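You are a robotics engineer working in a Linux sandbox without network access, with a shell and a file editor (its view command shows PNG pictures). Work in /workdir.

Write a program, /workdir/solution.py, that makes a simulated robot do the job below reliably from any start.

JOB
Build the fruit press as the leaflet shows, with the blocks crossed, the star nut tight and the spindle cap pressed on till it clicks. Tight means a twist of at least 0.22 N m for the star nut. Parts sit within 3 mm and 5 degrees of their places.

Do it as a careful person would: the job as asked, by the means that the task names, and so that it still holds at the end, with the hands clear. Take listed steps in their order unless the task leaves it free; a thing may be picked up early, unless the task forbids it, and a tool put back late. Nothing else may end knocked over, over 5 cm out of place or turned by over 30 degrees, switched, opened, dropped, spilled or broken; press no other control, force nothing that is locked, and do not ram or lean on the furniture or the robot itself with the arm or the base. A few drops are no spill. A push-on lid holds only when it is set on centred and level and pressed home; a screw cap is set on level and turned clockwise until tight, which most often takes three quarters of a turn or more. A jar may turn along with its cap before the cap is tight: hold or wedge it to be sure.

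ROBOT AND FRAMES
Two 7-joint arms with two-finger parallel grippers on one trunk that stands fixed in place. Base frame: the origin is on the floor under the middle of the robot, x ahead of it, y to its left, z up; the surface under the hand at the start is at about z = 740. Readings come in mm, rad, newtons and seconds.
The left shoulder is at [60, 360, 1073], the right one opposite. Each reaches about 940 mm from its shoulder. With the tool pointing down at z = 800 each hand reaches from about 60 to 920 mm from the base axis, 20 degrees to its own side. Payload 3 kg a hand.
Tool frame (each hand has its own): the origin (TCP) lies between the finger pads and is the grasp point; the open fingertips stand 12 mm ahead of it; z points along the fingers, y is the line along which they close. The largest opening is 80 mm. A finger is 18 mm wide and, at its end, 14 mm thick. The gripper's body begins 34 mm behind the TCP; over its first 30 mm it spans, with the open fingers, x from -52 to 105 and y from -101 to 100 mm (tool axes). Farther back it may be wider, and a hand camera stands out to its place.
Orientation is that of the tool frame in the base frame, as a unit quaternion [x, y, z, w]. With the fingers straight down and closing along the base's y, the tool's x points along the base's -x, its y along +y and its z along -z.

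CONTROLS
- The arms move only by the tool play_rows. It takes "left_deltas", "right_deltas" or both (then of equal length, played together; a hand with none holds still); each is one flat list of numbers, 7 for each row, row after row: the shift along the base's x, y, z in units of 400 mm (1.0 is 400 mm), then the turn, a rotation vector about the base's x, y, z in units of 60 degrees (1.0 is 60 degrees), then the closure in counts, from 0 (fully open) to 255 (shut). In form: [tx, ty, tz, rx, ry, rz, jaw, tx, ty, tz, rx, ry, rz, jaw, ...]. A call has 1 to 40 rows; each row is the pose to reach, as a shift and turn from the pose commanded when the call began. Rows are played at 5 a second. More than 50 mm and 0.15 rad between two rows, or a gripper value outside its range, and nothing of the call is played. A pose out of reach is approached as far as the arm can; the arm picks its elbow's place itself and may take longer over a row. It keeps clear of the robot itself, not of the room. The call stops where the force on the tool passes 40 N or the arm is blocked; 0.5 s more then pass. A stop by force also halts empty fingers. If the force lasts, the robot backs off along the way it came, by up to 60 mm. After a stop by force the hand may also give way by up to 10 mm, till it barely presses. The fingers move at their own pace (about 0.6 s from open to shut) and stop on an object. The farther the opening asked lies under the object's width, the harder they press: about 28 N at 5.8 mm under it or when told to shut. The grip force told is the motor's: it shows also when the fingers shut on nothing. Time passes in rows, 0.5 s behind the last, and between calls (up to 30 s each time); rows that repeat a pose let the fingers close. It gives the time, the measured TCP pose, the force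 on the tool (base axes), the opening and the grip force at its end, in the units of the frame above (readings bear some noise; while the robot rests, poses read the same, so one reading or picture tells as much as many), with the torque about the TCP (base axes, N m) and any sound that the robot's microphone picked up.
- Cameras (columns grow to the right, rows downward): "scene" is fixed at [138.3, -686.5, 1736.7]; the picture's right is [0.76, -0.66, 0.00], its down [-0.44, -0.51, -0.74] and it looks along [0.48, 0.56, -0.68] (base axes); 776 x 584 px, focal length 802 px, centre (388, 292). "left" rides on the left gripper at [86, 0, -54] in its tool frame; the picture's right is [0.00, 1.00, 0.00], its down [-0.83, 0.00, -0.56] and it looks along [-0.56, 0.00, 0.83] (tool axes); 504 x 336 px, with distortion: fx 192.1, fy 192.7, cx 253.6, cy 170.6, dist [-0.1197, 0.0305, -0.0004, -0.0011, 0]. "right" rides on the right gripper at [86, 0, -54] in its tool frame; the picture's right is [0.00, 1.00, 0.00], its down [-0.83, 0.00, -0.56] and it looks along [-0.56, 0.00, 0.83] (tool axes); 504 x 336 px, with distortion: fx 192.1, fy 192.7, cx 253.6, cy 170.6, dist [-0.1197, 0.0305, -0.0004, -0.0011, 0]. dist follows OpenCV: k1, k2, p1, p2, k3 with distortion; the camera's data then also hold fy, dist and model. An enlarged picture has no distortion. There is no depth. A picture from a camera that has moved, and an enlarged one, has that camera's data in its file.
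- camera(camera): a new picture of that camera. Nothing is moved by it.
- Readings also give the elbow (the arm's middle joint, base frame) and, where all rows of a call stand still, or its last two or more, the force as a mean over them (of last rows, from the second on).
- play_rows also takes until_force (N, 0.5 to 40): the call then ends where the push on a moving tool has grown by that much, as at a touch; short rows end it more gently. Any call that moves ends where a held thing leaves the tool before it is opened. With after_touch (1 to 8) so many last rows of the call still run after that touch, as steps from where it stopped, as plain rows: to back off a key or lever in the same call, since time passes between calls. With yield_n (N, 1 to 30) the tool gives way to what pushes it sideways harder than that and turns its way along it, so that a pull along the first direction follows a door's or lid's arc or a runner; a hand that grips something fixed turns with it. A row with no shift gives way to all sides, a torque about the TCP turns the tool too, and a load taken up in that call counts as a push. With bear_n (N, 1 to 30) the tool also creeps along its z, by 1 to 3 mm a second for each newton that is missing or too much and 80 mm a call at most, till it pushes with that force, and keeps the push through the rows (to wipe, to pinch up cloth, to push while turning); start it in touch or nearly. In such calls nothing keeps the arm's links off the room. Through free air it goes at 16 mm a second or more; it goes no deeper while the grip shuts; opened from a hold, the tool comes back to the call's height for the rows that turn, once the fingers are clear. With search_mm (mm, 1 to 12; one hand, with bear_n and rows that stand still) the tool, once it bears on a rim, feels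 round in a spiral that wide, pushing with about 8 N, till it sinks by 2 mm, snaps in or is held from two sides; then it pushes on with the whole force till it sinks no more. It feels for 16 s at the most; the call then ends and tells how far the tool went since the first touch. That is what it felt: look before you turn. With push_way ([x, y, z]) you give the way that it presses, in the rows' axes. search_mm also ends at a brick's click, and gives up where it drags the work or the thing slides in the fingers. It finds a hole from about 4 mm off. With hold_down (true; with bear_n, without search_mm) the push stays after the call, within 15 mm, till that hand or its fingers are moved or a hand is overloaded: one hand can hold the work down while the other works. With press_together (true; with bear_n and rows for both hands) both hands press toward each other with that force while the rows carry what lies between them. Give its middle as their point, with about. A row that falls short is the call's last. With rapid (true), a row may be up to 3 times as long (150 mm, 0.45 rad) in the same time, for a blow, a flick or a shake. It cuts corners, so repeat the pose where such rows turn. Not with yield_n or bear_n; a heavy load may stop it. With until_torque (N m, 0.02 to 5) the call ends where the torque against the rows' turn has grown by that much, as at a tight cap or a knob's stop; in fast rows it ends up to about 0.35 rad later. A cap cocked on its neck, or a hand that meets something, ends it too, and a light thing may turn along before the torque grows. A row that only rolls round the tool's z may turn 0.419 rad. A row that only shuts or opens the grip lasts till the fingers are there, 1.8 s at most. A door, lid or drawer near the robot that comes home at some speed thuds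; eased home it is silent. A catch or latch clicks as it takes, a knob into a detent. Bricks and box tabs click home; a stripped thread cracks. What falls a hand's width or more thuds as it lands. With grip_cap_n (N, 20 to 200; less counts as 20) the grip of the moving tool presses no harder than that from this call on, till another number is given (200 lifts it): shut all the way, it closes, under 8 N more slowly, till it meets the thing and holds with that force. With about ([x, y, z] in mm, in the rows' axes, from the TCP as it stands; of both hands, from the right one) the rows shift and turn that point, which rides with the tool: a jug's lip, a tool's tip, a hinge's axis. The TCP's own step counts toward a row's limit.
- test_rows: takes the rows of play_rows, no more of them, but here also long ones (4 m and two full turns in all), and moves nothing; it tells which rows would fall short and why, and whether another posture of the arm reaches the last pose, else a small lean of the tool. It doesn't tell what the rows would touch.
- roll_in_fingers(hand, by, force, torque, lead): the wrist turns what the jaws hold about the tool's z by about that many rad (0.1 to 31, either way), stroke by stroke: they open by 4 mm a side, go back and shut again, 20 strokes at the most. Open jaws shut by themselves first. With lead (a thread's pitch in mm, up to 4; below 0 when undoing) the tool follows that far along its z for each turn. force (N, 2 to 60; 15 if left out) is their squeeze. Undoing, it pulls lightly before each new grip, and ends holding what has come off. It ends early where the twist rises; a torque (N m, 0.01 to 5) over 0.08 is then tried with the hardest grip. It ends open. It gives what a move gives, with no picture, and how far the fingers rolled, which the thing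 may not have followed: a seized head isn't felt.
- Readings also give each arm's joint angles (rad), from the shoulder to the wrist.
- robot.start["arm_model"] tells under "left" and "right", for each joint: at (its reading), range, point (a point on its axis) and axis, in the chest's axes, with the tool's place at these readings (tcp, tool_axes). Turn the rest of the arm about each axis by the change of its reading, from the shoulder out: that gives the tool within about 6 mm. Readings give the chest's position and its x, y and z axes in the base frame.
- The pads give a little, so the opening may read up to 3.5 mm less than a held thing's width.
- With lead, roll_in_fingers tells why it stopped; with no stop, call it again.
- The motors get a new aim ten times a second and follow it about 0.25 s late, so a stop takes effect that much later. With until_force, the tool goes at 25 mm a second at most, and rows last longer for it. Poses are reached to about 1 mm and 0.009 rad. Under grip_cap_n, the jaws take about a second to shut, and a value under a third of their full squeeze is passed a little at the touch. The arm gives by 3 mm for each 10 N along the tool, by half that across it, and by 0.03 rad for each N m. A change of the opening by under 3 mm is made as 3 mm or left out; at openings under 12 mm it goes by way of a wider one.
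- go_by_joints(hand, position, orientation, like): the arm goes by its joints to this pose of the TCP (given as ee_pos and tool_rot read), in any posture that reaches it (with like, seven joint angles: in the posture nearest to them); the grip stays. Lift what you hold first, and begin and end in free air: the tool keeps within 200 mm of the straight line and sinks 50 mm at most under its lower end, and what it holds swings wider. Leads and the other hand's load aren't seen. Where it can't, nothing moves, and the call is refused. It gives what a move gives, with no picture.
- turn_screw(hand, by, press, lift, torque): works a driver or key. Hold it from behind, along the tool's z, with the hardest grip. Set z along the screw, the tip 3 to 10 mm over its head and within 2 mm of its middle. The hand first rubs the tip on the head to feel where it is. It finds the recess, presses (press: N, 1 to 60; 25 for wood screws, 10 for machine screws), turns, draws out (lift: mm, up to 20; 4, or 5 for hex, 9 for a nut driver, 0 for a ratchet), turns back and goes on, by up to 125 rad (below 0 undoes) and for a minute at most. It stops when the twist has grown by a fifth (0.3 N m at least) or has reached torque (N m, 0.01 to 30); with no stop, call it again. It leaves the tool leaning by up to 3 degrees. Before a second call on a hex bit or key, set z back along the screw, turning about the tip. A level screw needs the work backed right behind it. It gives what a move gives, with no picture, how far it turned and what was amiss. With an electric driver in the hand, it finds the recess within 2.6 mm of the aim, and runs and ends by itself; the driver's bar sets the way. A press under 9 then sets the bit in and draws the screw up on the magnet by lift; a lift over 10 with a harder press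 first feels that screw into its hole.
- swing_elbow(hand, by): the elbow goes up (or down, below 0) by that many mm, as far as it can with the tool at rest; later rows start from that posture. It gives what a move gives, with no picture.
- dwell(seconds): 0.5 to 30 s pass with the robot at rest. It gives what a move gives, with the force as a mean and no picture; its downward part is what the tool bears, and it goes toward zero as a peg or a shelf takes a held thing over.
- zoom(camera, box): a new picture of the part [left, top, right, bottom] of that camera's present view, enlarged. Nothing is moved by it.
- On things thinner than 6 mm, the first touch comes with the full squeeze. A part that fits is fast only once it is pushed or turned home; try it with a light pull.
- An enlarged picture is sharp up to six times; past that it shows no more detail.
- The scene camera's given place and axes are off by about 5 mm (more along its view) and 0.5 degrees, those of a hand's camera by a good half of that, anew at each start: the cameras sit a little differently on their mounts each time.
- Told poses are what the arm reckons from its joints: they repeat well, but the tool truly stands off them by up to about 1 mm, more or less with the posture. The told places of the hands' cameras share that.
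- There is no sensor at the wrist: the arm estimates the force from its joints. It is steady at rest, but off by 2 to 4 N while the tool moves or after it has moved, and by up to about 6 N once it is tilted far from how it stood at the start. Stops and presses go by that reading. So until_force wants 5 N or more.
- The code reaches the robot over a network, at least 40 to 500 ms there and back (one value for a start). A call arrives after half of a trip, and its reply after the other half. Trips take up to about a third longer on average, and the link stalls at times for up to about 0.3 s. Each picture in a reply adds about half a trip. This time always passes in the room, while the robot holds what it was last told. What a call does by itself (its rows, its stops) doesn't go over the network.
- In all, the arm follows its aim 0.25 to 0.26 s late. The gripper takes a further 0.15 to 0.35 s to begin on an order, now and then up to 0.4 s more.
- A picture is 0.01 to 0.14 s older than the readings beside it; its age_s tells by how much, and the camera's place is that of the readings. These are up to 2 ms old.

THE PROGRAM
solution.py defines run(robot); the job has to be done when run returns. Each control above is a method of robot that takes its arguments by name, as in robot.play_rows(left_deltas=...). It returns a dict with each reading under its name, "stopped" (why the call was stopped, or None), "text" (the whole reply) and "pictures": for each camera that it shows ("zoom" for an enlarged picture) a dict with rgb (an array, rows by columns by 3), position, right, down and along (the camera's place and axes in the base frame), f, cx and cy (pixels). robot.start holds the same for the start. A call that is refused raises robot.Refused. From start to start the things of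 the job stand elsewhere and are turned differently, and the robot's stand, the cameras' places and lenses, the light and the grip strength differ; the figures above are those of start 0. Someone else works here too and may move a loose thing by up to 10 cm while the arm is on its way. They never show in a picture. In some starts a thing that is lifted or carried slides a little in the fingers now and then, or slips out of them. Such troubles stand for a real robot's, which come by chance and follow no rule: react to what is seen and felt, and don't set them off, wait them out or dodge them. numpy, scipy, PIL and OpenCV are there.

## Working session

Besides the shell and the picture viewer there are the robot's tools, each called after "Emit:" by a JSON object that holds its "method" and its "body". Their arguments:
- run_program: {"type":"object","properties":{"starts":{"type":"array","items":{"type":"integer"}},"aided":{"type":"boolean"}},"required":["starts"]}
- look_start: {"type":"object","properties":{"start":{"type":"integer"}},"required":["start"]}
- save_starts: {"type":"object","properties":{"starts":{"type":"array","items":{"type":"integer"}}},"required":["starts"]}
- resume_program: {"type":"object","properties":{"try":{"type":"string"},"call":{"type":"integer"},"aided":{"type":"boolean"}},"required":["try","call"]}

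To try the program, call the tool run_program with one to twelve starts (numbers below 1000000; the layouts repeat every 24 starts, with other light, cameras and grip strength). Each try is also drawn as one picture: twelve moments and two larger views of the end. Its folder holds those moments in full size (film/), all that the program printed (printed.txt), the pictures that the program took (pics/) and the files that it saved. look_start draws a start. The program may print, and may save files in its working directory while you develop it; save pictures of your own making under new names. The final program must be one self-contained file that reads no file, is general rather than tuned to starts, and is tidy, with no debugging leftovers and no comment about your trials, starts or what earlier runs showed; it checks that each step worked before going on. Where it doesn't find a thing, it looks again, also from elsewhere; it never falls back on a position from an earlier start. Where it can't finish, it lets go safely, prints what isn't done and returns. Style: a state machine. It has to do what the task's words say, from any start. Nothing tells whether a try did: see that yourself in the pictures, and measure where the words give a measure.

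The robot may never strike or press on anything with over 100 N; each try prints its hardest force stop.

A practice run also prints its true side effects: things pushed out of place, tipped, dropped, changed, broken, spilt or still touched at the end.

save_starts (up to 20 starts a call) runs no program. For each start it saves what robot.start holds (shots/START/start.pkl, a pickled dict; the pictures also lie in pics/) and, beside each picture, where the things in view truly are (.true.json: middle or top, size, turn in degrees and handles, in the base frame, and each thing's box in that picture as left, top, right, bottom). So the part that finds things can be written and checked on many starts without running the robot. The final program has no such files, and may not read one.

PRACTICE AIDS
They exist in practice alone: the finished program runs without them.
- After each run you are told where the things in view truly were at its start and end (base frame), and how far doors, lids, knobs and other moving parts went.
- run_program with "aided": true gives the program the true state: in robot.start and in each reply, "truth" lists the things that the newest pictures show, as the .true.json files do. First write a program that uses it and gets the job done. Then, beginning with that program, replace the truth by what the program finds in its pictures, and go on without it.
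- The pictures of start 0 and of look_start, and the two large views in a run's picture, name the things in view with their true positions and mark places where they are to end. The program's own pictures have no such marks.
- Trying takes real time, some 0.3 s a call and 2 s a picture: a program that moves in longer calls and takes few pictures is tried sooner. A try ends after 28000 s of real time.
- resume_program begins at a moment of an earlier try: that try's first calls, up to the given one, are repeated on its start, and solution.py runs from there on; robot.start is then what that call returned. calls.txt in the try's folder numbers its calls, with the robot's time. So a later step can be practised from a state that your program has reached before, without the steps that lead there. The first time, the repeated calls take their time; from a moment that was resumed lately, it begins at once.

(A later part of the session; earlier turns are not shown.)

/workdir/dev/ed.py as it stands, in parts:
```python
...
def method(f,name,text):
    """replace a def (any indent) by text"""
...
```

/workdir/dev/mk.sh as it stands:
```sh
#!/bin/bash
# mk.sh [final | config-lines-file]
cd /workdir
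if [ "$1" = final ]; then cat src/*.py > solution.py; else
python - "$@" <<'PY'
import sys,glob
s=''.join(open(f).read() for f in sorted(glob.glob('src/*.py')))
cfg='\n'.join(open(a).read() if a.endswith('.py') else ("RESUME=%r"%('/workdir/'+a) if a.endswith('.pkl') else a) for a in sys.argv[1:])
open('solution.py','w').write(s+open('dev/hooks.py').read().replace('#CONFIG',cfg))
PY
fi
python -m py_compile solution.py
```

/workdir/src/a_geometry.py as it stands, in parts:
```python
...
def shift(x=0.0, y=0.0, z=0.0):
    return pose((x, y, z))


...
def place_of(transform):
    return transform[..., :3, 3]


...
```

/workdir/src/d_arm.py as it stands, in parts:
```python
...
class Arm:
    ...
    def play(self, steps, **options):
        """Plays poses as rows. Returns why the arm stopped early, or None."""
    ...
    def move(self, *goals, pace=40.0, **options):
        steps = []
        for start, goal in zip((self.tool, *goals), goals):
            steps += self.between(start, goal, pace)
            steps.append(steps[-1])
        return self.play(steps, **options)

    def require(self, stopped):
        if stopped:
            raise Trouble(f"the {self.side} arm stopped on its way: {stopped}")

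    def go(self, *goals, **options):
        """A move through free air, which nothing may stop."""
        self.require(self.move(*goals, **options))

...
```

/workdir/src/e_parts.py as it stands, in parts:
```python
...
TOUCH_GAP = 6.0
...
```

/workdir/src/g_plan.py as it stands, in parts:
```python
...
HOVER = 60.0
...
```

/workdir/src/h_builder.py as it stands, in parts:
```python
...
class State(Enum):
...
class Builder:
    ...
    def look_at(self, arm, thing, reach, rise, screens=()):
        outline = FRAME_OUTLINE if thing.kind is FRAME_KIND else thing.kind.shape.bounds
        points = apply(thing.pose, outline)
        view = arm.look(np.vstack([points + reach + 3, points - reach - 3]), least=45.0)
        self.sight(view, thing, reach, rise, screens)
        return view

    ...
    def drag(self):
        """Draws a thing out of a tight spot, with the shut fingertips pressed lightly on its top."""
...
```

```bash
cd /workdir/dev; cat ed.py; python - <<'EOF'
from ed import *
method('h','drag','''    def drag(self):
        """Draws a thing out of a tight spot, with the shut fingertips bearing lightly on its top. It may lag behind them."""
        arm, thing, path = self.job.arm, self.job.thing, self.job.path
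        thing.doubtful, thing.examined, thing.shunned = True, False, []
        self.patience -= 1
        arm.move(shift(z=-TOUCH_GAP - 8) @ arm.tool, pace=1.5, until_force=7)
        start, ways = arm.tool, np.vstack([np.linspace(*ends, 4) for ends in zip(path, path[1:])])
        stopped = arm.play([shift(*way) @ start for way in ways], bear_n=10, push_way=[0, 0, -1])
        thing.pose = shift(*0.75 * place_of(arm.tool - start)[:2]) @ thing.pose
        arm.go(shift(z=HOVER) @ arm.tool, pace=15.0)
        arm.require(stopped)
        self.look_at(arm, thing, 30, 2)
        return State.CHOOSE
''')
EOF
cd /workdir; grep -n "def drag(" -A16 src/h_builder.py; cat dev/hooks.py; cat dev/s.sh; cat dev/f.sh
```

```text
def ed(f,*pairs):
    import glob
    p=glob.glob('/workdir/src/'+f+'_*.py')[0];s=open(p).read()
    for a,b in zip(pairs[::2],pairs[1::2]):
        assert s.count(a)==1,(s.count(a),a)
        s=s.replace(a,b)
    open(p,'w').write(s)
def method(f,name,text):
    """replace a def (any indent) by text"""
    import glob,re
    p=glob.glob('/workdir/src/'+f+'_*.py')[0];L=open(p).read().split('\n')
    i=[k for k,l in enumerate(L) if re.match(r'\s*def '+name+r'\(',l)];assert len(i)==1,(name,i);i=i[0]
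    ind=len(L[i])-len(L[i].lstrip());j=i+1
    while j<len(L) and (not L[j].strip() or len(L[j])-len(L[j].lstrip())>ind): j+=1
    while not L[j-1].strip(): j-=1
    L[i:j]=text.strip('\n').split('\n') if text.strip() else []
    open(p,'w').write('\n'.join(L))
352:    def drag(self):
353-        """Draws a thing out of a tight spot, with the shut fingertips bearing lightly on its top. It may lag behind them."""
354-        arm, thing, path = self.job.arm, self.job.thing, self.job.path
355-        thing.doubtful, thing.examined, thing.shunned = True, False, []
356-        self.patience -= 1
357-        arm.move(shift(z=-TOUCH_GAP - 8) @ arm.tool, pace=1.5, until_force=7)
358-        start, ways = arm.tool, np.vstack([np.linspace(*ends, 4) for ends in zip(path, path[1:])])
359-        stopped = arm.play([shift(*way) @ start for way in ways], bear_n=10, push_way=[0, 0, -1])
360-        thing.pose = shift(*0.75 * place_of(arm.tool - start)[:2]) @ thing.pose
361-        arm.go(shift(z=HOVER) @ arm.tool, pace=15.0)
362-        arm.require(stopped)
363-        self.look_at(arm, thing, 30, 2)
364-        return State.CHOOSE
365-
366-    def gauge(self):
367-        """Shows the held thing to the other hand's camera, which tells its tilt; the hand's own then tells its place."""
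368-        job = self.job


# ======== development harness ========
import pickle, sys, types, os, io, time
np.set_printoptions(suppress=True, linewidth=200, precision=2)
def P(T): return '(%.1f %.1f %.1f|%.1f %.1f %.1f)' % (*place_of(T), *np.degrees(rotvec_of(T)))
_G = globals()
def _table():
    t = {}
    for n, v in _G.items():
        if isinstance(v, type) and v.__module__ == __name__ or isinstance(v, Shape): t['g:' + n] = v
        if isinstance(v, Kind):
            t['k:' + n] = v; t['s:' + n] = v.shape
            for i, g in enumerate(v.grips + v.shifting_grips): t['p:%s:%d' % (n, i)] = g
    for i, s in enumerate(STEPS): t['t:%d' % i] = s
    t['w'] = WRENCH
    for s in State: t['e:' + s.name] = s
    return t
class Spy:
    def __init__(self, robot): self._r = robot; self.n = 0; self.start = robot.start; self.Refused = robot.Refused; self.t = 0
    def __getattr__(self, name):
        f = getattr(self._r, name)
        def call(**k):
            self.n += 1
            try: r = self.last = f(**k)
            except self.Refused as e:
                self.n -= 1; LOG('!! REFUSED', name, str(e)[:400], {a: np.round(b, 2) for a, b in k.items() if a in ('position', 'orientation')}); raise
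            if 't' in r: self.t = r['t']
            if name == 'play_rows':
                s = 'left' if 'left_deltas' in k else 'right'
                o = {a: b for a, b in k.items() if 'deltas' not in a}
                snd = r.get('sound') or r.get('sounds') or ''
                LOG('  #%d t%.0f %s rows %d %s -> %s F%s T%s w%.1f g%.0f E%s %s %s' % (self.n, self.t, s[0], len(k[s + '_deltas']) // 7, o or '', r[s + '_ee_pos'], r[s + '_contact_force'], r[s + '_ft_torque'], r[s + '_grip_width'], r[s + '_grip_force'], str(np.round(r[s + '_elbow']).astype(int)) + ' Q' + str(np.round(r[s + '_joint angles'], 1)), (r['stopped'] or '')[:70].replace('stopped in ', '').replace('the force on the tool changed by as much as was asked', 'touch'), snd))
                x = [k + ': ' + str(v) for k, v in r.items() if not k.startswith(('left', 'right', 'chest', 'stopped', 'text', 'pictures', 'truth')) and k != 't']; x and LOG('    EXTRA', x)
            elif name == 'zoom': r['pictures']['zoom']['n'] = self.n
            else: LOG('  #%d' % self.n, name, {a: np.round(b, 2) if a != 'hand' else b for a, b in k.items()}, r[k.get('hand', 'left') + '_joint angles'], r[k.get('hand', 'left') + '_elbow'], r['stopped'] or '', [k + ': ' + str(v) for k, v in r.items() if not k.startswith(('left', 'right', 'chest', 'stopped', 'text', 'pictures'))])
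            return r
        return call
KEYS = set()
_log = open('log.txt', 'w', buffering=1)
def LOG(*a): _log.write(' '.join(map(str, a)) + '\n')
_print = print
def print(*a): _print(*a); LOG('!!', *a)
def dump(b, path):
    t = {id(v): k for k, v in _table().items()}; t[id(b.robot)] = 'robot'
    for a in b.arms.values(): t[id(a.lens)] = 'lens:' + a.side
    class Pk(pickle.Pickler):
        def persistent_id(self, o): return t.get(id(o))
    b.trouble = b.trouble and Trouble(str(b.trouble), getattr(b.trouble, 'suspect', None), getattr(b.trouble, 'missing', None))
    room = b.bench.room; b.bench.room = room.astype(np.float16)
    with open(path, 'wb') as f: Pk(f).dump(b)
    b.bench.room = room
def load(robot, path):
    t = _table(); t['robot'] = robot
    for s, l in pickle.load(open(os.path.dirname(path) + '/lens.pkl', 'rb')).items(): t['lens:' + s] = l
    class Up(pickle.Unpickler):
        def persistent_load(self, k): return t.get(k)
    b = Up(open(path, 'rb')).load(); b.bench.room = b.bench.room.astype(float)
    b.bench.__dict__.setdefault('vanished', [])
    for a in b.arms.values(): a.joints = np.array(a.reply[a.side + '_joint angles']); a.__dict__.setdefault('model', pickle.load(open('/workdir/shots/0/start.pkl', 'rb'))['arm_model'][a.side])
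    for x in b.bench.things(): x.__dict__.setdefault('shunned', [])
    if b.job and not hasattr(b.job, 'start'):
        j = b.job; turn = j.grasp @ inv(j.grip.tool); j.thing.pose = j.start = j.thing.pose @ turn; j.target = j.target @ turn; j.gaugings = 0; b.grasp_width = j.arm.width
        if b.held is not None: b.held = b.held @ turn
    return b
def name_of(shape): return next((v.name for v in _G.values() if isinstance(v, Kind) and v.shape is shape), 'x').split()[0]
_fit = fit
QUIET = [False]; HELD = []
_sh = Builder.has_slid
def has_slid(self, view, *a, **k):
    HELD.append(view.tool @ self.held); h = self.held
    try:
        r = _sh(self, view, *a, **k)
        if r: LOG('!! SLID?', view.picture['n'], self.job.thing.kind.name, self.job.arm.width, self.grasp_width)
        return r
    finally: HELD.clear()
Builder.has_slid = has_slid
_ga = Builder.gauge
def gauge(self):
    h = self.held; r = _ga(self); LOG('!! GAUGED', P(self.held @ inv(h)), 'step', self.job.step and STEPS.index(self.job.step)); return r
Builder.gauge = gauge
_lg = Builder.let_go
def let_go(self):
    j = self.job
    if j.step and self.held is not None: LOG('   LETGO', j.thing.kind.name, P(inv(self.bench.frame.pose @ j.target) @ j.arm.tool @ self.held), 'roll %.2f %.2f stretch %.0f' % (j.arm.roll, *j.arm.posture(j.arm.tool)[::-1]))
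    _lg(self)
Builder.let_go = let_go
def fit(views, shape, start, axes, spread, screens=(), **k):
    r = _fit(views, shape, start, axes, spread, screens, **k); self = views[0]
    n = self.picture.get('n'); key = (n, id(shape))
    if not QUIET[0] and n and (HELD or r.evidence > BEST.get(key, -1e9) + 1):
        BEST[key] = r.evidence
        LOG('    fit #%d %s %.2f/%d %s' % (n, name_of(shape), r.score, r.count, P(r.pose)), *(['d', (place_of(r.pose) - place_of(HELD[0] if HELD else start)).round(1), np.degrees(rotvec_of(inv(HELD[0] if HELD else start) @ r.pose)).round(1)] if HELD else []))
        if not hasattr(self, 'ov'): self.ov = cv2.resize(np.ascontiguousarray(self.picture['rgb'][..., ::-1]), None, fx=2, fy=2, interpolation=cv2.INTER_CUBIC)
        for p in self.pixels(apply(r.pose, self.edges_of(shape, r.pose, screens)[0])):
            cv2.circle(self.ov, tuple(np.round((2 * p + .5) * 16).astype(int)), 14, (0, 255, 0) if shape is FRAME else (255, 0, 255), -1, cv2.LINE_AA, 4)
        cv2.imwrite('ov/%04d.jpg' % n, self.ov)
    return r
BEST = {}
_ss = Builder.sight_seat
def sight_seat(self, view, part, *a):
    h = part.seat; r = _ss(self, view, part, *a); LOG('   SEAT', part.kind.name, r, P(part.seat), P(inv(h) @ part.seat)); return r
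Builder.sight_seat = sight_seat
def quiet(cls, name):
    f = getattr(cls, name)
    def g(*a, **k):
        q = QUIET[0]; QUIET[0] = True
        try: return f(*a, **k)
        finally: QUIET[0] = q
    setattr(cls, name, g)
for _n in ('find_frame', 'find_rack', 'find_parts', 'find_stray'): quiet(Bench, _n)
_look = Arm.look
def look(self, *a, **k):
    v = _look(self, *a, **k)
    pickle.dump((v.picture, self.mount, self.width), open('ov/%04d.pkl' % v.picture['n'], 'wb'))
    return v
Arm.look = look
def traced(name):
    f = getattr(Builder, name)
    def g(self):
        dump(self, 'st/%04d_%s.pkl' % (self.robot.n, name))
        j = self.job
        LOG('== %s #%d t%.0f cpu%.0f' % (name.upper(), self.robot.n, self.robot.t, time.process_time()), *((j.thing.kind.name, j.arm.side, 'grip', (j.thing.kind.grips + [j.grip]).index(j.grip), P(j.thing.pose), '->', P(j.target), 'cost %.1f' % j.cost) if j and name == 'pick' else ()))
        if STOP(self): return State.DONE
        r = f(self)
        if name == 'calibrate': LOG('   mount', [P(a.mount) for a in self.arms.values()], 'frame', P(self.bench.frame.pose))
        if name == 'examine': LOG('   examined', P(self.suspect.pose))
        if name == 'survey': LOG('   found', [(x.kind.name, np.round(place_of(x.pose)).astype(int).tolist()) for x in self.bench.things() if x.kind is not STAVE], [P(x.pose) for x in self.bench.loose[-1:]])
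        return r
    setattr(Builder, name, g)
RESUME = None
STOP = lambda b: False
#CONFIG
for _s in State:
    if hasattr(Builder, _s.name.lower()): traced(_s.name.lower())
def run(robot):
    spy = Spy(robot); os.makedirs('ov', exist_ok=True); os.makedirs('st', exist_ok=True)
    if RESUME:
        b = load(spy, RESUME); spy.n = int(os.path.basename(RESUME)[:4])
    else: b = Builder(spy)
    pickle.dump({s: a.lens for s, a in b.arms.items()}, open('st/lens.pkl', 'wb'))
    b.run()
    _print('built', len(b.bench.built), 'calls', spy.n, 't', spy.t)
#!/bin/bash
# short account of runs
cd /workdir
for d in runs/$1*; do echo "--- $d $(tail -1 $d/printed.txt | cut -c1-100) $(grep -o 'cpu[0-9]*' $d/log.txt | tail -1)"; awk '/^== /{s=$2" "$3} /^!!|EXTRA/{print s, $0}' $d/log.txt | cut -c1-230 | head -${2:-12}; done
R=${R:-026}
g () { awk -v a=$2 -v b=$3 '{if(match($0,/#[0-9]+/)){n=substr($0,RSTART+1,RLENGTH-1)+0} if(n>=a&&n<=b)print}' runs/${R}_start$1/log.txt | cut -c1-${4:-190}; }
h () { g $1 $2 $3 400 | grep -v -E "fit #[0-9]+ frame|== (CHOOSE|RECOVER)" | sed 's/ E\[[^]]*\]//; s/ T\[[^]]*\]//; s/{.until_force.: \([0-9]*\)}/U\1/' | cut -c1-${4:-135}; }
f () { g $1 $2 $3 400 | grep -v -E "fit #|EXTRA|SEAT" | sed 's/ T\[[^]]*\]//; s/{.until_force.: \([0-9]*\)}/U\1/' | cut -c1-${4:-150}; }
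```

```bash
cd /workdir; rm -rf bak/src_038; cp -r src bak/src_038; dev/mk.sh; tail -3 solution.py; grep -n "^RESUME\|^STOP" solution.py; df -h /workdir | tail -1; du -sh runs
```

```text
    pickle.dump({s: a.lens for s, a in b.arms.items()}, open('st/lens.pkl', 'wb'))
    b.run()
    _print('built', len(b.bench.built), 'calls', spy.n, 't', spy.t)
2285:RESUME = None
2286:STOP = lambda b: False
/dev/vda        252G   13G   69G  16% /
12G	runs
```

Emit:
{"method": "run_program", "body": {"starts": [60,61,62,63,64,65,66,67,68,69,70,71]}}

```text
start 60: the program ran to its end; ended at 2277 s after 967 calls; force stops 0; side effects: none; picture: runs/038_start60/film.png
truly, at the start (base frame, mm): fruit press frame middle [732.0, -43.0, 833.0], turned -106.0 degrees; press stave middle [802.0, 335.0, 790.0], turned -1.0 degrees; press stave middle [801.0, 285.0, 790.0], turned -1.0 degrees; press stave middle [800.0, 235.0, 790.0], turned -1.0 degrees; press stave middle [800.0, 185.0, 790.0], turned -1.0 degrees; press stave middle [799.0, 135.0, 790.0], turned -1.0 degrees; press stave middle [727.0, 336.0, 790.0], turned -1.0 degrees; press stave middle [726.0, 286.0, 790.0], turned -1.0 degrees; press stave middle [725.0, 236.0, 790.0], turned -1.0 degrees; press stave middle [725.0, 186.0, 790.0], turned -1.0 degrees; press stave middle [724.0, 136.0, 790.0], turned -1.0 degrees; drain plate middle [792.0, -255.0, 753.0], turned -85.0 degrees; half plate middle [832.0, -379.0, 767.0], turned -85.0 degrees; press block middle [692.0, -264.0, 753.0], turned -85.0 degrees; half plate middle [753.0, -386.0, 767.0], turned -85.0 degrees; press block middle [627.0, -270.0, 753.0], turned -85.0 degrees
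truly, at the end (base frame, mm): fruit press frame middle [614.0, -55.0, 833.0], turned -105.0 degrees; press stave middle [563.0, -60.0, 840.0], turned 93.0 degrees; press stave middle [575.0, -92.0, 840.0], turned -52.0 degrees; press stave middle [634.0, -3.0, 840.0], turned -15.0 degrees; press stave middle [601.0, -4.0, 840.0], turned 21.0 degrees; press stave middle [573.0, -26.0, 840.0], turned 56.0 degrees; press stave middle [667.0, -88.0, 840.0], turned -123.0 degrees; press stave middle [675.0, -54.0, 840.0], turned -88.0 degrees; press stave middle [605.0, -111.0, 840.0], turned -15.0 degrees; press stave middle [639.0, -109.0, 840.0], turned 21.0 degrees; press stave middle [664.0, -22.0, 840.0], turned -51.0 degrees; drain plate middle [620.0, -57.0, 809.0], turned -109.0 degrees; half plate middle [643.0, -64.0, 827.0], turned -106.0 degrees; press block middle [620.0, -56.0, 877.0], turned 74.0 degrees; half plate middle [596.0, -50.0, 827.0], turned 75.0 degrees; press block middle [620.0, -57.0, 859.0], turned -16.0 degrees
insert: the left arm stopped on its way: stopped in row 6 (left hand): the held thing left the tool; the commanded pose is now the measured one
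insert: the left arm stopped on its way: stopped in row 6 (left hand): the held thing left the tool; the commanded pose is now the measured one
pick: the star nut doesn't show where it was
insert: the left arm stopped on its way: stopped in row 5 (left hand): the held thing left the tool; the commanded pose is now the measured one
pick: the spindle cap doesn't show where it was
The fruit press is built.
built 18 calls 967 t 2276.5

start 61: the program ran to its end; ended at 1568 s after 893 calls; force stops 0; side effects: none; picture: runs/038_start61/film.png
truly, at the start (base frame, mm): fruit press frame middle [736.0, 13.0, 833.0], turned -89.0 degrees; press stave middle [820.0, 390.0, 790.0], turned 0.0 degrees; press stave middle [820.0, 340.0, 790.0], turned 0.0 degrees; press stave middle [820.0, 290.0, 790.0], turned 0.0 degrees; press stave middle [820.0, 240.0, 790.0], turned 0.0 degrees; press stave middle [820.0, 190.0, 790.0], turned 0.0 degrees; press stave middle [745.0, 390.0, 790.0], turned 0.0 degrees; press stave middle [745.0, 340.0, 790.0], turned 0.0 degrees; press stave middle [745.0, 290.0, 790.0], turned 0.0 degrees; press stave middle [745.0, 240.0, 790.0], turned 0.0 degrees; press stave middle [745.0, 190.0, 790.0], turned 0.0 degrees; drain plate middle [799.0, -188.0, 753.0], turned -82.0 degrees; half plate middle [846.0, -310.0, 767.0], turned -82.0 degrees; press block middle [700.0, -203.0, 753.0], turned -82.0 degrees; half plate middle [767.0, -321.0, 767.0], turned -82.0 degrees; press block middle [636.0, -212.0, 753.0], turned -82.0 degrees
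truly, at the end (base frame, mm): fruit press frame middle [627.0, 19.0, 833.0], turned -89.0 degrees; press stave middle [687.0, 38.0, 840.0], turned -71.0 degrees; press stave middle [601.0, -26.0, 840.0], turned -35.0 degrees; press stave middle [580.0, 1.0, 840.0], turned 108.0 degrees; press stave middle [579.0, 36.0, 840.0], turned 73.0 degrees; press stave middle [599.0, 64.0, 840.0], turned 37.0 degrees; press stave middle [665.0, 66.0, 840.0], turned -35.0 degrees; press stave middle [688.0, 4.0, 840.0], turned -107.0 degrees; press stave middle [632.0, 76.0, 840.0], turned 1.0 degrees; press stave middle [634.0, -37.0, 840.0], turned 0.0 degrees; press stave middle [667.0, -26.0, 840.0], turned 37.0 degrees; drain plate middle [633.0, 19.0, 809.0], turned -91.0 degrees; half plate middle [657.0, 20.0, 827.0], turned -89.0 degrees; press block middle [633.0, 19.0, 877.0], turned -89.0 degrees; half plate middle [608.0, 19.0, 827.0], turned 91.0 degrees; press block middle [633.0, 19.0, 859.0], turned 1.0 degrees
pick: the left arm stopped on its way: stopped in row 3 (left hand): the held thing left the tool; the commanded pose is now the measured one
no hand can bring a washer to its place
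no hand can bring a washer to its place
no hand can bring a washer to its place
no hand can bring a washer to its place
no hand can bring a washer to its place
no hand can bring a washer to its place
no hand can bring a washer to its place
no hand can bring a washer to its place
no hand can bring a washer to its place
Not done: 1 x washer not in place; 1 x star nut not in place; 1 x spindle cap not in place; the star nut is not tight; the cap has not clicked
built 15 calls 893 t 1567.6

start 62: the program ran to its end; ended at 1547 s after 831 calls; force stops 0; side effects: none; picture: runs/038_start62/film.png
truly, at the start (base frame, mm): fruit press frame middle [751.0, -47.0, 833.0], turned -112.0 degrees; press stave middle [820.0, 340.0, 790.0], turned 0.0 degrees; press stave middle [820.0, 290.0, 790.0], turned 0.0 degrees; press stave middle [820.0, 240.0, 790.0], turned 0.0 degrees; press stave middle [820.0, 190.0, 790.0], turned 0.0 degrees; press stave middle [820.0, 140.0, 790.0], turned 0.0 degrees; press stave middle [745.0, 340.0, 790.0], turned 0.0 degrees; press stave middle [745.0, 290.0, 790.0], turned 0.0 degrees; press stave middle [745.0, 240.0, 790.0], turned 0.0 degrees; press stave middle [745.0, 190.0, 790.0], turned 0.0 degrees; press stave middle [745.0, 140.0, 790.0], turned 0.0 degrees; drain plate middle [820.0, -265.0, 753.0], turned -92.0 degrees; half plate middle [845.0, -392.0, 767.0], turned -92.0 degrees; press block middle [720.0, -262.0, 753.0], turned -92.0 degrees; half plate middle [765.0, -390.0, 767.0], turned -92.0 degrees; press block middle [655.0, -260.0, 753.0], turned -92.0 degrees
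truly, at the end (base frame, mm): fruit press frame middle [645.0, -65.0, 833.0], turned -111.0 degrees; press stave middle [697.0, -36.0, 840.0], turned -57.0 degrees; press stave middle [604.0, -98.0, 840.0], turned -57.0 degrees; press stave middle [706.0, -69.0, 840.0], turned -93.0 degrees; press stave middle [631.0, -120.0, 840.0], turned -21.0 degrees; press stave middle [665.0, -121.0, 840.0], turned 15.0 degrees; press stave middle [694.0, -102.0, 840.0], turned 51.0 degrees; press stave middle [594.0, -64.0, 840.0], turned 87.0 degrees; press stave middle [671.0, -15.0, 840.0], turned -21.0 degrees; press stave middle [635.0, -13.0, 840.0], turned 15.0 degrees; press stave middle [606.0, -32.0, 840.0], turned 51.0 degrees; drain plate middle [650.0, -68.0, 809.0], turned -101.0 degrees; half plate middle [673.0, -75.0, 827.0], turned -111.0 degrees; press block middle [651.0, -66.0, 877.0], turned 69.0 degrees; half plate middle [627.0, -57.0, 827.0], turned 69.0 degrees; press block middle [650.0, -67.0, 859.0], turned -21.0 degrees
pick: the drain plate doesn't show where it was
examine: the drain plate is not there
pick: the star nut doesn't show where it was
insert: the left arm stopped on its way: stopped in row 6 (left hand): the held thing left the tool; the commanded pose is now the measured one
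The fruit press is built.
built 18 calls 831 t 1546.6

start 63: the program ran to its end; ended at 2029 s after 1027 calls; force stops 1, the hardest at 40 N; side effects: none; picture: runs/038_start63/film.png
truly, at the start (base frame, mm): fruit press frame middle [724.0, 91.0, 833.0], turned -98.0 degrees; press stave middle [820.0, 490.0, 790.0], turned 0.0 degrees; press stave middle [820.0, 440.0, 790.0], turned 0.0 degrees; press stave middle [820.0, 390.0, 790.0], turned 0.0 degrees; press stave middle [820.0, 340.0, 790.0], turned 0.0 degrees; press stave middle [820.0, 290.0, 790.0], turned 0.0 degrees; press stave middle [745.0, 490.0, 790.0], turned 0.0 degrees; press stave middle [745.0, 440.0, 790.0], turned 0.0 degrees; press stave middle [745.0, 390.0, 790.0], turned 0.0 degrees; press stave middle [745.0, 340.0, 790.0], turned 0.0 degrees; press stave middle [745.0, 290.0, 790.0], turned 0.0 degrees; drain plate middle [801.0, -111.0, 753.0], turned -88.0 degrees; half plate middle [836.0, -236.0, 767.0], turned -88.0 degrees; press block middle [701.0, -115.0, 753.0], turned -88.0 degrees; half plate middle [756.0, -240.0, 767.0], turned -88.0 degrees; press block middle [636.0, -117.0, 753.0], turned -88.0 degrees
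truly, at the end (base frame, mm): fruit press frame middle [635.0, 54.0, 833.0], turned -97.0 degrees; press stave middle [696.0, 65.0, 840.0], turned -78.0 degrees; press stave middle [647.0, 109.0, 840.0], turned -7.0 degrees; press stave middle [587.0, 42.0, 840.0], turned 102.0 degrees; press stave middle [615.0, 102.0, 840.0], turned 29.0 degrees; press stave middle [669.0, 5.0, 840.0], turned 29.0 degrees; press stave middle [680.0, 95.0, 840.0], turned -42.0 degrees; press stave middle [603.0, 12.0, 840.0], turned -42.0 degrees; press stave middle [635.0, -2.0, 840.0], turned -6.0 degrees; press stave middle [590.0, 76.0, 840.0], turned 65.0 degrees; press stave middle [693.0, 30.0, 840.0], turned 65.0 degrees; drain plate middle [642.0, 53.0, 809.0], turned -104.0 degrees; half plate middle [666.0, 50.0, 827.0], turned -97.0 degrees; press block middle [642.0, 53.0, 877.0], turned 83.0 degrees; half plate middle [619.0, 57.0, 827.0], turned 83.0 degrees; press block middle [641.0, 54.0, 859.0], turned 173.0 degrees
slide: the left arm stopped on its way: stopped in row 10 (left hand): the force on the tool passed its limit at 40 N (the readings are from after the stop); the commanded pose is now the measured one
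insert: the right arm stopped on its way: stopped in row 6 (right hand): the held thing left the tool; the commanded pose is now the measured one
insert: the right arm stopped on its way: stopped in row 6 (right hand): the held thing left the tool; the commanded pose is now the measured one
examine: the block is not there
examine: the block is not there
gauge: the right arm stopped on its way: stopped in row 4 (left hand): the held thing left the tool; the commanded pose is now the measured one
set_down: the block has not come to stand
The fruit press is built.
built 18 calls 1027 t 2029.1

start 64: the program ran to its end; ended at 2143 s after 1092 calls; force stops 0; side effects: none; picture: runs/038_start64/film.png
truly, at the start (base frame, mm): fruit press frame middle [728.0, -49.0, 833.0], turned -83.0 degrees; press stave middle [817.0, 341.0, 790.0], turned 0.0 degrees; press stave middle [817.0, 291.0, 790.0], turned 0.0 degrees; press stave middle [817.0, 241.0, 790.0], turned 0.0 degrees; press stave middle [816.0, 191.0, 790.0], turned 0.0 degrees; press stave middle [816.0, 141.0, 790.0], turned 0.0 degrees; press stave middle [742.0, 341.0, 790.0], turned 0.0 degrees; press stave middle [742.0, 291.0, 790.0], turned 0.0 degrees; press stave middle [742.0, 241.0, 790.0], turned 0.0 degrees; press stave middle [741.0, 191.0, 790.0], turned 0.0 degrees; press stave middle [741.0, 141.0, 790.0], turned 0.0 degrees; drain plate middle [796.0, -255.0, 753.0], turned -86.0 degrees; half plate middle [834.0, -380.0, 767.0], turned -86.0 degrees; press block middle [696.0, -262.0, 753.0], turned -86.0 degrees; half plate middle [754.0, -385.0, 767.0], turned -86.0 degrees; press block middle [631.0, -267.0, 753.0], turned -86.0 degrees
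truly, at the end (base frame, mm): fruit press frame middle [629.0, -87.0, 833.0], turned -83.0 degrees; press stave middle [673.0, -126.0, 840.0], turned 43.0 degrees; press stave middle [662.0, -38.0, 840.0], turned -29.0 degrees; press stave middle [580.0, -76.0, 840.0], turned 79.0 degrees; press stave middle [628.0, -31.0, 840.0], turned 7.0 degrees; press stave middle [685.0, -62.0, 840.0], turned 115.0 degrees; press stave middle [690.0, -96.0, 840.0], turned -101.0 degrees; press stave middle [584.0, -109.0, 840.0], turned -66.0 degrees; press stave middle [608.0, -135.0, 840.0], turned -29.0 degrees; press stave middle [641.0, -142.0, 840.0], turned 7.0 degrees; press stave middle [596.0, -45.0, 840.0], turned 43.0 degrees; drain plate middle [635.0, -87.0, 809.0], turned 140.0 degrees; half plate middle [659.0, -83.0, 827.0], turned -83.0 degrees; press block middle [636.0, -86.0, 877.0], turned -85.0 degrees; half plate middle [612.0, -89.0, 827.0], turned 98.0 degrees; press block middle [636.0, -86.0, 859.0], turned 7.0 degrees
insert: the left arm stopped on its way: stopped in row 4 (left hand): the held thing left the tool; the commanded pose is now the measured one
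insert: the stave doesn't go in
verify: the stave doesn't show in the press
pick: the block doesn't show where it was
examine: the block is not there
The fruit press is built.
built 18 calls 1092 t 2142.8

start 65: the program ran to its end; ended at 1753 s after 838 calls; force stops 0; side effects: none; picture: runs/038_start65/film.png
truly, at the start (base frame, mm): fruit press frame middle [751.0, 98.0, 833.0], turned -88.0 degrees; press stave middle [820.0, 490.0, 790.0], turned 0.0 degrees; press stave middle [820.0, 440.0, 790.0], turned 0.0 degrees; press stave middle [820.0, 390.0, 790.0], turned 0.0 degrees; press stave middle [820.0, 340.0, 790.0], turned 0.0 degrees; press stave middle [820.0, 290.0, 790.0], turned 0.0 degrees; press stave middle [745.0, 490.0, 790.0], turned 0.0 degrees; press stave middle [745.0, 440.0, 790.0], turned 0.0 degrees; press stave middle [745.0, 390.0, 790.0], turned 0.0 degrees; press stave middle [745.0, 340.0, 790.0], turned 0.0 degrees; press stave middle [745.0, 290.0, 790.0], turned 0.0 degrees; drain plate middle [799.0, -93.0, 753.0], turned -89.0 degrees; half plate middle [831.0, -219.0, 767.0], turned -89.0 degrees; press block middle [699.0, -95.0, 753.0], turned -89.0 degrees; half plate middle [751.0, -221.0, 767.0], turned -89.0 degrees; press block middle [634.0, -96.0, 753.0], turned -89.0 degrees
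truly, at the end (base frame, mm): fruit press frame middle [626.0, 90.0, 833.0], turned -87.0 degrees; press stave middle [663.0, 137.0, 840.0], turned -33.0 degrees; press stave middle [629.0, 146.0, 840.0], turned 3.0 degrees; press stave middle [635.0, 33.0, 840.0], turned 3.0 degrees; press stave middle [578.0, 105.0, 840.0], turned 74.0 degrees; press stave middle [597.0, 134.0, 840.0], turned 39.0 degrees; press stave middle [684.0, 109.0, 840.0], turned 111.0 degrees; press stave middle [602.0, 42.0, 840.0], turned -33.0 degrees; press stave middle [580.0, 69.0, 840.0], turned 111.0 degrees; press stave middle [686.0, 75.0, 840.0], turned 75.0 degrees; press stave middle [667.0, 47.0, 840.0], turned 39.0 degrees; drain plate middle [633.0, 89.0, 809.0], turned -95.0 degrees; half plate middle [658.0, 91.0, 827.0], turned -87.0 degrees; press block middle [632.0, 91.0, 859.0], turned -177.0 degrees; half plate middle [608.0, 89.0, 827.0], turned 92.0 degrees; press block middle [631.0, 89.0, 877.0], turned -87.0 degrees
pick: the half plate doesn't show where it was
examine: the half plate is not there
pick: the left arm stopped on its way: stopped in row 5 (left hand): the held thing left the tool; the commanded pose is now the measured one
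insert: the stave doesn't go in
pick: the star nut doesn't show where it was
The fruit press is built.
built 18 calls 838 t 1753.0

start 66: the program ran to its end; ended at 1628 s after 753 calls; force stops 0; side effects: none; picture: runs/038_start66/film.png
truly, at the start (base frame, mm): fruit press frame middle [754.0, 110.0, 833.0], turned -90.0 degrees; press stave middle [820.0, 490.0, 790.0], turned 0.0 degrees; press stave middle [820.0, 440.0, 790.0], turned 0.0 degrees; press stave middle [820.0, 390.0, 790.0], turned 0.0 degrees; press stave middle [820.0, 340.0, 790.0], turned 0.0 degrees; press stave middle [820.0, 290.0, 790.0], turned 0.0 degrees; press stave middle [745.0, 490.0, 790.0], turned 0.0 degrees; press stave middle [745.0, 440.0, 790.0], turned 0.0 degrees; press stave middle [745.0, 390.0, 790.0], turned 0.0 degrees; press stave middle [745.0, 340.0, 790.0], turned 0.0 degrees; press stave middle [745.0, 290.0, 790.0], turned 0.0 degrees; drain plate middle [818.0, -111.0, 753.0], turned -92.0 degrees; half plate middle [843.0, -239.0, 767.0], turned -92.0 degrees; press block middle [718.0, -108.0, 753.0], turned -92.0 degrees; half plate middle [763.0, -237.0, 767.0], turned -92.0 degrees; press block middle [653.0, -106.0, 753.0], turned -92.0 degrees
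truly, at the end (base frame, mm): fruit press frame middle [626.0, 67.0, 833.0], turned -91.0 degrees; press stave middle [666.0, 111.0, 840.0], turned -37.0 degrees; press stave middle [634.0, 122.0, 840.0], turned -1.0 degrees; press stave middle [632.0, 10.0, 840.0], turned -1.0 degrees; press stave middle [580.0, 84.0, 840.0], turned 71.0 degrees; press stave middle [600.0, 112.0, 840.0], turned 35.0 degrees; press stave middle [686.0, 83.0, 840.0], turned 107.0 degrees; press stave middle [600.0, 22.0, 840.0], turned -37.0 degrees; press stave middle [579.0, 50.0, 840.0], turned 107.0 degrees; press stave middle [686.0, 48.0, 840.0], turned 71.0 degrees; press stave middle [664.0, 21.0, 840.0], turned 35.0 degrees; drain plate middle [633.0, 66.0, 809.0], turned -113.0 degrees; half plate middle [656.0, 66.0, 827.0], turned -91.0 degrees; press block middle [633.0, 67.0, 859.0], turned 179.0 degrees; half plate middle [608.0, 67.0, 827.0], turned 89.0 degrees; press block middle [633.0, 67.0, 877.0], turned 89.0 degrees
pick: the star nut doesn't show where it was
The fruit press is built.
built 18 calls 753 t 1627.7

start 67: the program ran to its end; ended at 1859 s after 849 calls; force stops 0; side effects: none; picture: runs/038_start67/film.png
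truly, at the start (base frame, mm): fruit press frame middle [736.0, 12.0, 833.0], turned -107.0 degrees; press stave middle [820.0, 390.0, 790.0], turned 0.0 degrees; press stave middle [820.0, 340.0, 790.0], turned 0.0 degrees; press stave middle [820.0, 290.0, 790.0], turned 0.0 degrees; press stave middle [820.0, 240.0, 790.0], turned 0.0 degrees; press stave middle [820.0, 190.0, 790.0], turned 0.0 degrees; press stave middle [745.0, 390.0, 790.0], turned 0.0 degrees; press stave middle [745.0, 340.0, 790.0], turned 0.0 degrees; press stave middle [745.0, 290.0, 790.0], turned 0.0 degrees; press stave middle [745.0, 240.0, 790.0], turned 0.0 degrees; press stave middle [745.0, 190.0, 790.0], turned 0.0 degrees; drain plate middle [802.0, -204.0, 753.0], turned -90.0 degrees; half plate middle [832.0, -331.0, 767.0], turned -90.0 degrees; press block middle [702.0, -205.0, 753.0], turned -90.0 degrees; half plate middle [752.0, -331.0, 767.0], turned -90.0 degrees; press block middle [637.0, -205.0, 753.0], turned -90.0 degrees
truly, at the end (base frame, mm): fruit press frame middle [646.0, 14.0, 833.0], turned -104.0 degrees; press stave middle [608.0, -23.0, 840.0], turned -51.0 degrees; press stave middle [708.0, 15.0, 840.0], turned -87.0 degrees; press stave middle [637.0, -42.0, 840.0], turned -14.0 degrees; press stave middle [631.0, 63.0, 840.0], turned 22.0 degrees; press stave middle [604.0, 42.0, 840.0], turned 57.0 degrees; press stave middle [694.0, 48.0, 840.0], turned -51.0 degrees; press stave middle [666.0, 67.0, 840.0], turned -14.0 degrees; press stave middle [595.0, 8.0, 840.0], turned 93.0 degrees; press stave middle [673.0, -40.0, 840.0], turned 22.0 degrees; press stave middle [698.0, -18.0, 840.0], turned 58.0 degrees; drain plate middle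 [651.0, 12.0, 809.0], turned -99.0 degrees; half plate middle [675.0, 6.0, 827.0], turned -104.0 degrees; press block middle [652.0, 12.0, 877.0], turned -105.0 degrees; half plate middle [627.0, 19.0, 827.0], turned 75.0 degrees; press block middle [651.0, 13.0, 859.0], turned -15.0 degrees
calibrate: the frame doesn't show where it was
The fruit press is built.
built 18 calls 849 t 1859.2

start 68: the program ran to its end; ended at 2807 s after 1254 calls; force stops 2, the hardest at 40 N; side effects: none; picture: runs/038_start68/film.png
truly, at the start (base frame, mm): fruit press frame middle [742.0, 54.0, 833.0], turned -92.0 degrees; press stave middle [820.0, 440.0, 790.0], turned 0.0 degrees; press stave middle [820.0, 390.0, 790.0], turned 0.0 degrees; press stave middle [820.0, 340.0, 790.0], turned 0.0 degrees; press stave middle [820.0, 290.0, 790.0], turned 0.0 degrees; press stave middle [820.0, 240.0, 790.0], turned 0.0 degrees; press stave middle [745.0, 440.0, 790.0], turned 0.0 degrees; press stave middle [745.0, 390.0, 790.0], turned 0.0 degrees; press stave middle [745.0, 340.0, 790.0], turned 0.0 degrees; press stave middle [745.0, 290.0, 790.0], turned 0.0 degrees; press stave middle [745.0, 240.0, 790.0], turned 0.0 degrees; drain plate middle [796.0, -140.0, 753.0], turned -86.0 degrees; half plate middle [834.0, -265.0, 767.0], turned -86.0 degrees; press block middle [696.0, -147.0, 753.0], turned -86.0 degrees; half plate middle [754.0, -270.0, 767.0], turned -86.0 degrees; press block middle [632.0, -151.0, 753.0], turned -86.0 degrees
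truly, at the end (base frame, mm): fruit press frame middle [623.0, 22.0, 833.0], turned -93.0 degrees; press stave middle [633.0, 78.0, 840.0], turned -3.0 degrees; press stave middle [902.0, 409.0, 744.0], turned -88.0 degrees; press stave middle [626.0, -34.0, 840.0], turned -4.0 degrees; press stave middle [682.0, 2.0, 840.0], turned 69.0 degrees; press stave middle [660.0, -25.0, 840.0], turned 32.0 degrees; press stave middle [594.0, -21.0, 840.0], turned -40.0 degrees; press stave middle [575.0, 8.0, 840.0], turned 104.0 degrees; press stave middle [577.0, 42.0, 840.0], turned 69.0 degrees; press stave middle [599.0, 69.0, 840.0], turned 32.0 degrees; press stave middle [664.0, 65.0, 840.0], turned 141.0 degrees; drain plate middle [630.0, 22.0, 809.0], turned -119.0 degrees; half plate middle [654.0, 21.0, 827.0], turned -93.0 degrees; press block middle [697.0, -147.0, 753.0], turned -86.0 degrees; half plate middle [605.0, 25.0, 827.0], turned 87.0 degrees; press block middle [632.0, -151.0, 753.0], turned -86.0 degrees
slide: the right arm stopped on its way: stopped in row 8 (right hand): the force on the tool passed its limit at 40 N (the readings are from after the stop); the commanded pose is now the measured one
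slide: the right arm stopped on its way: stopped in row 23 (right hand): the force on the tool passed its limit at 40 N (the readings are from after the stop); the commanded pose is now the measured one
insert: the left arm stopped on its way: stopped in row 4 (left hand): the held thing left the tool; the commanded pose is now the measured one
insert: the left arm stopped on its way: stopped in row 5 (left hand): the held thing left the tool; the commanded pose is now the measured one
insert: the right arm stopped on its way: stopped in row 6 (right hand): the held thing left the tool; the commanded pose is now the measured one
pick: the fingers met something over the stave
pick: the fingers met something over the stave
pick: the fingers met something over the stave
pick: the fingers met something over the stave
no stave is in sight
pick: the fingers met something over the stave
no stave is in sight
examine: the stave is not there
examine: the stave is not there
examine: the stave is not there
no stave is in sight
Not done: 1 x stave not in place; 2 x block not in place; 1 x washer not in place; 1 x star nut not in place; 1 x spindle cap not in place; the star nut is not tight; the cap has not clicked
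built 12 calls 1254 t 2807.0

start 69: the program ran to its end; ended at 1440 s after 734 calls; force stops 0; side effects: none; picture: runs/038_start69/film.png
truly, at the start (base frame, mm): fruit press frame middle [753.0, 50.0, 833.0], turned -89.0 degrees; press stave middle [820.0, 440.0, 790.0], turned 0.0 degrees; press stave middle [820.0, 390.0, 790.0], turned 0.0 degrees; press stave middle [820.0, 340.0, 790.0], turned 0.0 degrees; press stave middle [820.0, 290.0, 790.0], turned 0.0 degrees; press stave middle [820.0, 240.0, 790.0], turned 0.0 degrees; press stave middle [745.0, 440.0, 790.0], turned 0.0 degrees; press stave middle [745.0, 390.0, 790.0], turned 0.0 degrees; press stave middle [745.0, 340.0, 790.0], turned 0.0 degrees; press stave middle [745.0, 290.0, 790.0], turned 0.0 degrees; press stave middle [745.0, 240.0, 790.0], turned 0.0 degrees; drain plate middle [804.0, -152.0, 753.0], turned -87.0 degrees; half plate middle [838.0, -277.0, 767.0], turned -87.0 degrees; press block middle [704.0, -156.0, 753.0], turned -87.0 degrees; half plate middle [759.0, -281.0, 767.0], turned -87.0 degrees; press block middle [639.0, -159.0, 753.0], turned -87.0 degrees
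truly, at the end (base frame, mm): fruit press frame middle [626.0, 66.0, 833.0], turned -88.0 degrees; press stave middle [664.0, 112.0, 840.0], turned -34.0 degrees; press stave middle [579.0, 47.0, 840.0], turned 110.0 degrees; press stave middle [630.0, 122.0, 840.0], turned 2.0 degrees; press stave middle [578.0, 82.0, 840.0], turned 72.0 degrees; press stave middle [597.0, 110.0, 840.0], turned 38.0 degrees; press stave middle [685.0, 85.0, 840.0], turned 110.0 degrees; press stave middle [600.0, 19.0, 840.0], turned -35.0 degrees; press stave middle [633.0, 10.0, 840.0], turned 2.0 degrees; press stave middle [686.0, 50.0, 840.0], turned 74.0 degrees; press stave middle [666.0, 22.0, 840.0], turned 38.0 degrees; drain plate middle [632.0, 66.0, 809.0], turned -85.0 degrees; half plate middle [657.0, 66.0, 827.0], turned -88.0 degrees; press block middle [632.0, 66.0, 859.0], turned 1.0 degrees; half plate middle [608.0, 66.0, 827.0], turned 92.0 degrees; press block middle [632.0, 67.0, 877.0], turned -88.0 degrees
The fruit press is built.
built 18 calls 734 t 1440.2

start 70: the program ran to its end; ended at 1394 s after 742 calls; force stops 0; side effects: none; picture: runs/038_start70/film.png
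truly, at the start (base frame, mm): fruit press frame middle [740.0, 78.0, 833.0], turned -80.0 degrees; press stave middle [820.0, 440.0, 790.0], turned 0.0 degrees; press stave middle [820.0, 390.0, 790.0], turned 0.0 degrees; press stave middle [820.0, 340.0, 790.0], turned 0.0 degrees; press stave middle [820.0, 290.0, 790.0], turned 0.0 degrees; press stave middle [820.0, 240.0, 790.0], turned 0.0 degrees; press stave middle [745.0, 440.0, 790.0], turned 0.0 degrees; press stave middle [745.0, 390.0, 790.0], turned 0.0 degrees; press stave middle [745.0, 340.0, 790.0], turned 0.0 degrees; press stave middle [745.0, 290.0, 790.0], turned 0.0 degrees; press stave middle [745.0, 240.0, 790.0], turned 0.0 degrees; drain plate middle [806.0, -123.0, 753.0], turned -89.0 degrees; half plate middle [838.0, -249.0, 767.0], turned -89.0 degrees; press block middle [706.0, -125.0, 753.0], turned -89.0 degrees; half plate middle [758.0, -251.0, 767.0], turned -89.0 degrees; press block middle [641.0, -127.0, 753.0], turned -89.0 degrees
truly, at the end (base frame, mm): fruit press frame middle [632.0, 63.0, 833.0], turned -80.0 degrees; press stave middle [662.0, 114.0, 840.0], turned -26.0 degrees; press stave middle [589.0, 37.0, 840.0], turned 119.0 degrees; press stave middle [628.0, 118.0, 840.0], turned 11.0 degrees; press stave middle [648.0, 9.0, 840.0], turned 10.0 degrees; press stave middle [597.0, 102.0, 840.0], turned 46.0 degrees; press stave middle [687.0, 90.0, 840.0], turned 118.0 degrees; press stave middle [614.0, 13.0, 840.0], turned -26.0 degrees; press stave middle [693.0, 56.0, 840.0], turned 83.0 degrees; press stave middle [583.0, 71.0, 840.0], turned 82.0 degrees; press stave middle [678.0, 25.0, 840.0], turned 46.0 degrees; drain plate middle [638.0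, 63.0, 809.0], turned -89.0 degrees; half plate middle [663.0, 69.0, 827.0], turned -80.0 degrees; press block middle [639.0, 63.0, 877.0], turned -80.0 degrees; half plate middle [614.0, 59.0, 827.0], turned 101.0 degrees; press block middle [638.0, 64.0, 859.0], turned 10.0 degrees
pick: the spindle cap doesn't show where it was
The fruit press is built.
built 18 calls 742 t 1394.2

start 71: the program ran to its end; ended at 1718 s after 745 calls; force stops 1, the hardest at 40 N; side effects: none; picture: runs/038_start71/film.png
truly, at the start (base frame, mm): fruit press frame middle [747.0, 18.0, 833.0], turned -101.0 degrees; press stave middle [820.0, 390.0, 790.0], turned 0.0 degrees; press stave middle [820.0, 340.0, 790.0], turned 0.0 degrees; press stave middle [820.0, 290.0, 790.0], turned 0.0 degrees; press stave middle [820.0, 240.0, 790.0], turned 0.0 degrees; press stave middle [820.0, 190.0, 790.0], turned 0.0 degrees; press stave middle [745.0, 390.0, 790.0], turned 0.0 degrees; press stave middle [745.0, 340.0, 790.0], turned 0.0 degrees; press stave middle [745.0, 290.0, 790.0], turned 0.0 degrees; press stave middle [745.0, 240.0, 790.0], turned 0.0 degrees; press stave middle [745.0, 190.0, 790.0], turned 0.0 degrees; drain plate middle [800.0, -213.0, 753.0], turned -90.0 degrees; half plate middle [829.0, -340.0, 767.0], turned -90.0 degrees; press block middle [700.0, -213.0, 753.0], turned -90.0 degrees; half plate middle [749.0, -340.0, 767.0], turned -90.0 degrees; press block middle [635.0, -213.0, 753.0], turned -90.0 degrees
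truly, at the end (base frame, mm): fruit press frame middle [637.0, -10.0, 833.0], turned -101.0 degrees; press stave middle [698.0, -4.0, 840.0], turned -83.0 degrees; press stave middle [692.0, -38.0, 840.0], turned -119.0 degrees; press stave middle [653.0, 43.0, 840.0], turned -11.0 degrees; press stave middle [619.0, 39.0, 840.0], turned 25.0 degrees; press stave middle [666.0, -63.0, 840.0], turned 25.0 degrees; press stave middle [684.0, 27.0, 840.0], turned -47.0 degrees; press stave middle [602.0, -50.0, 840.0], turned -47.0 degrees; press stave middle [587.0, -18.0, 840.0], turned 98.0 degrees; press stave middle [632.0, -66.0, 840.0], turned -10.0 degrees; press stave middle [593.0, 16.0, 840.0], turned 61.0 degrees; drain plate middle [643.0, -11.0, 809.0], turned -102.0 degrees; half plate middle [666.0, -15.0, 827.0], turned -101.0 degrees; press block middle [644.0, -11.0, 877.0], turned 76.0 degrees; half plate middle [619.0, -6.0, 827.0], turned 80.0 degrees; press block middle [642.0, -10.0, 859.0], turned -11.0 degrees
slide: the left arm stopped on its way: stopped in row 17 (left hand): the force on the tool passed its limit at 40 N (the readings are from after the stop); the commanded pose is now the measured one
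pick: the drain plate doesn't show where it was
examine: the drain plate is not there
The fruit press is built.
built 18 calls 745 t 1718.0
```

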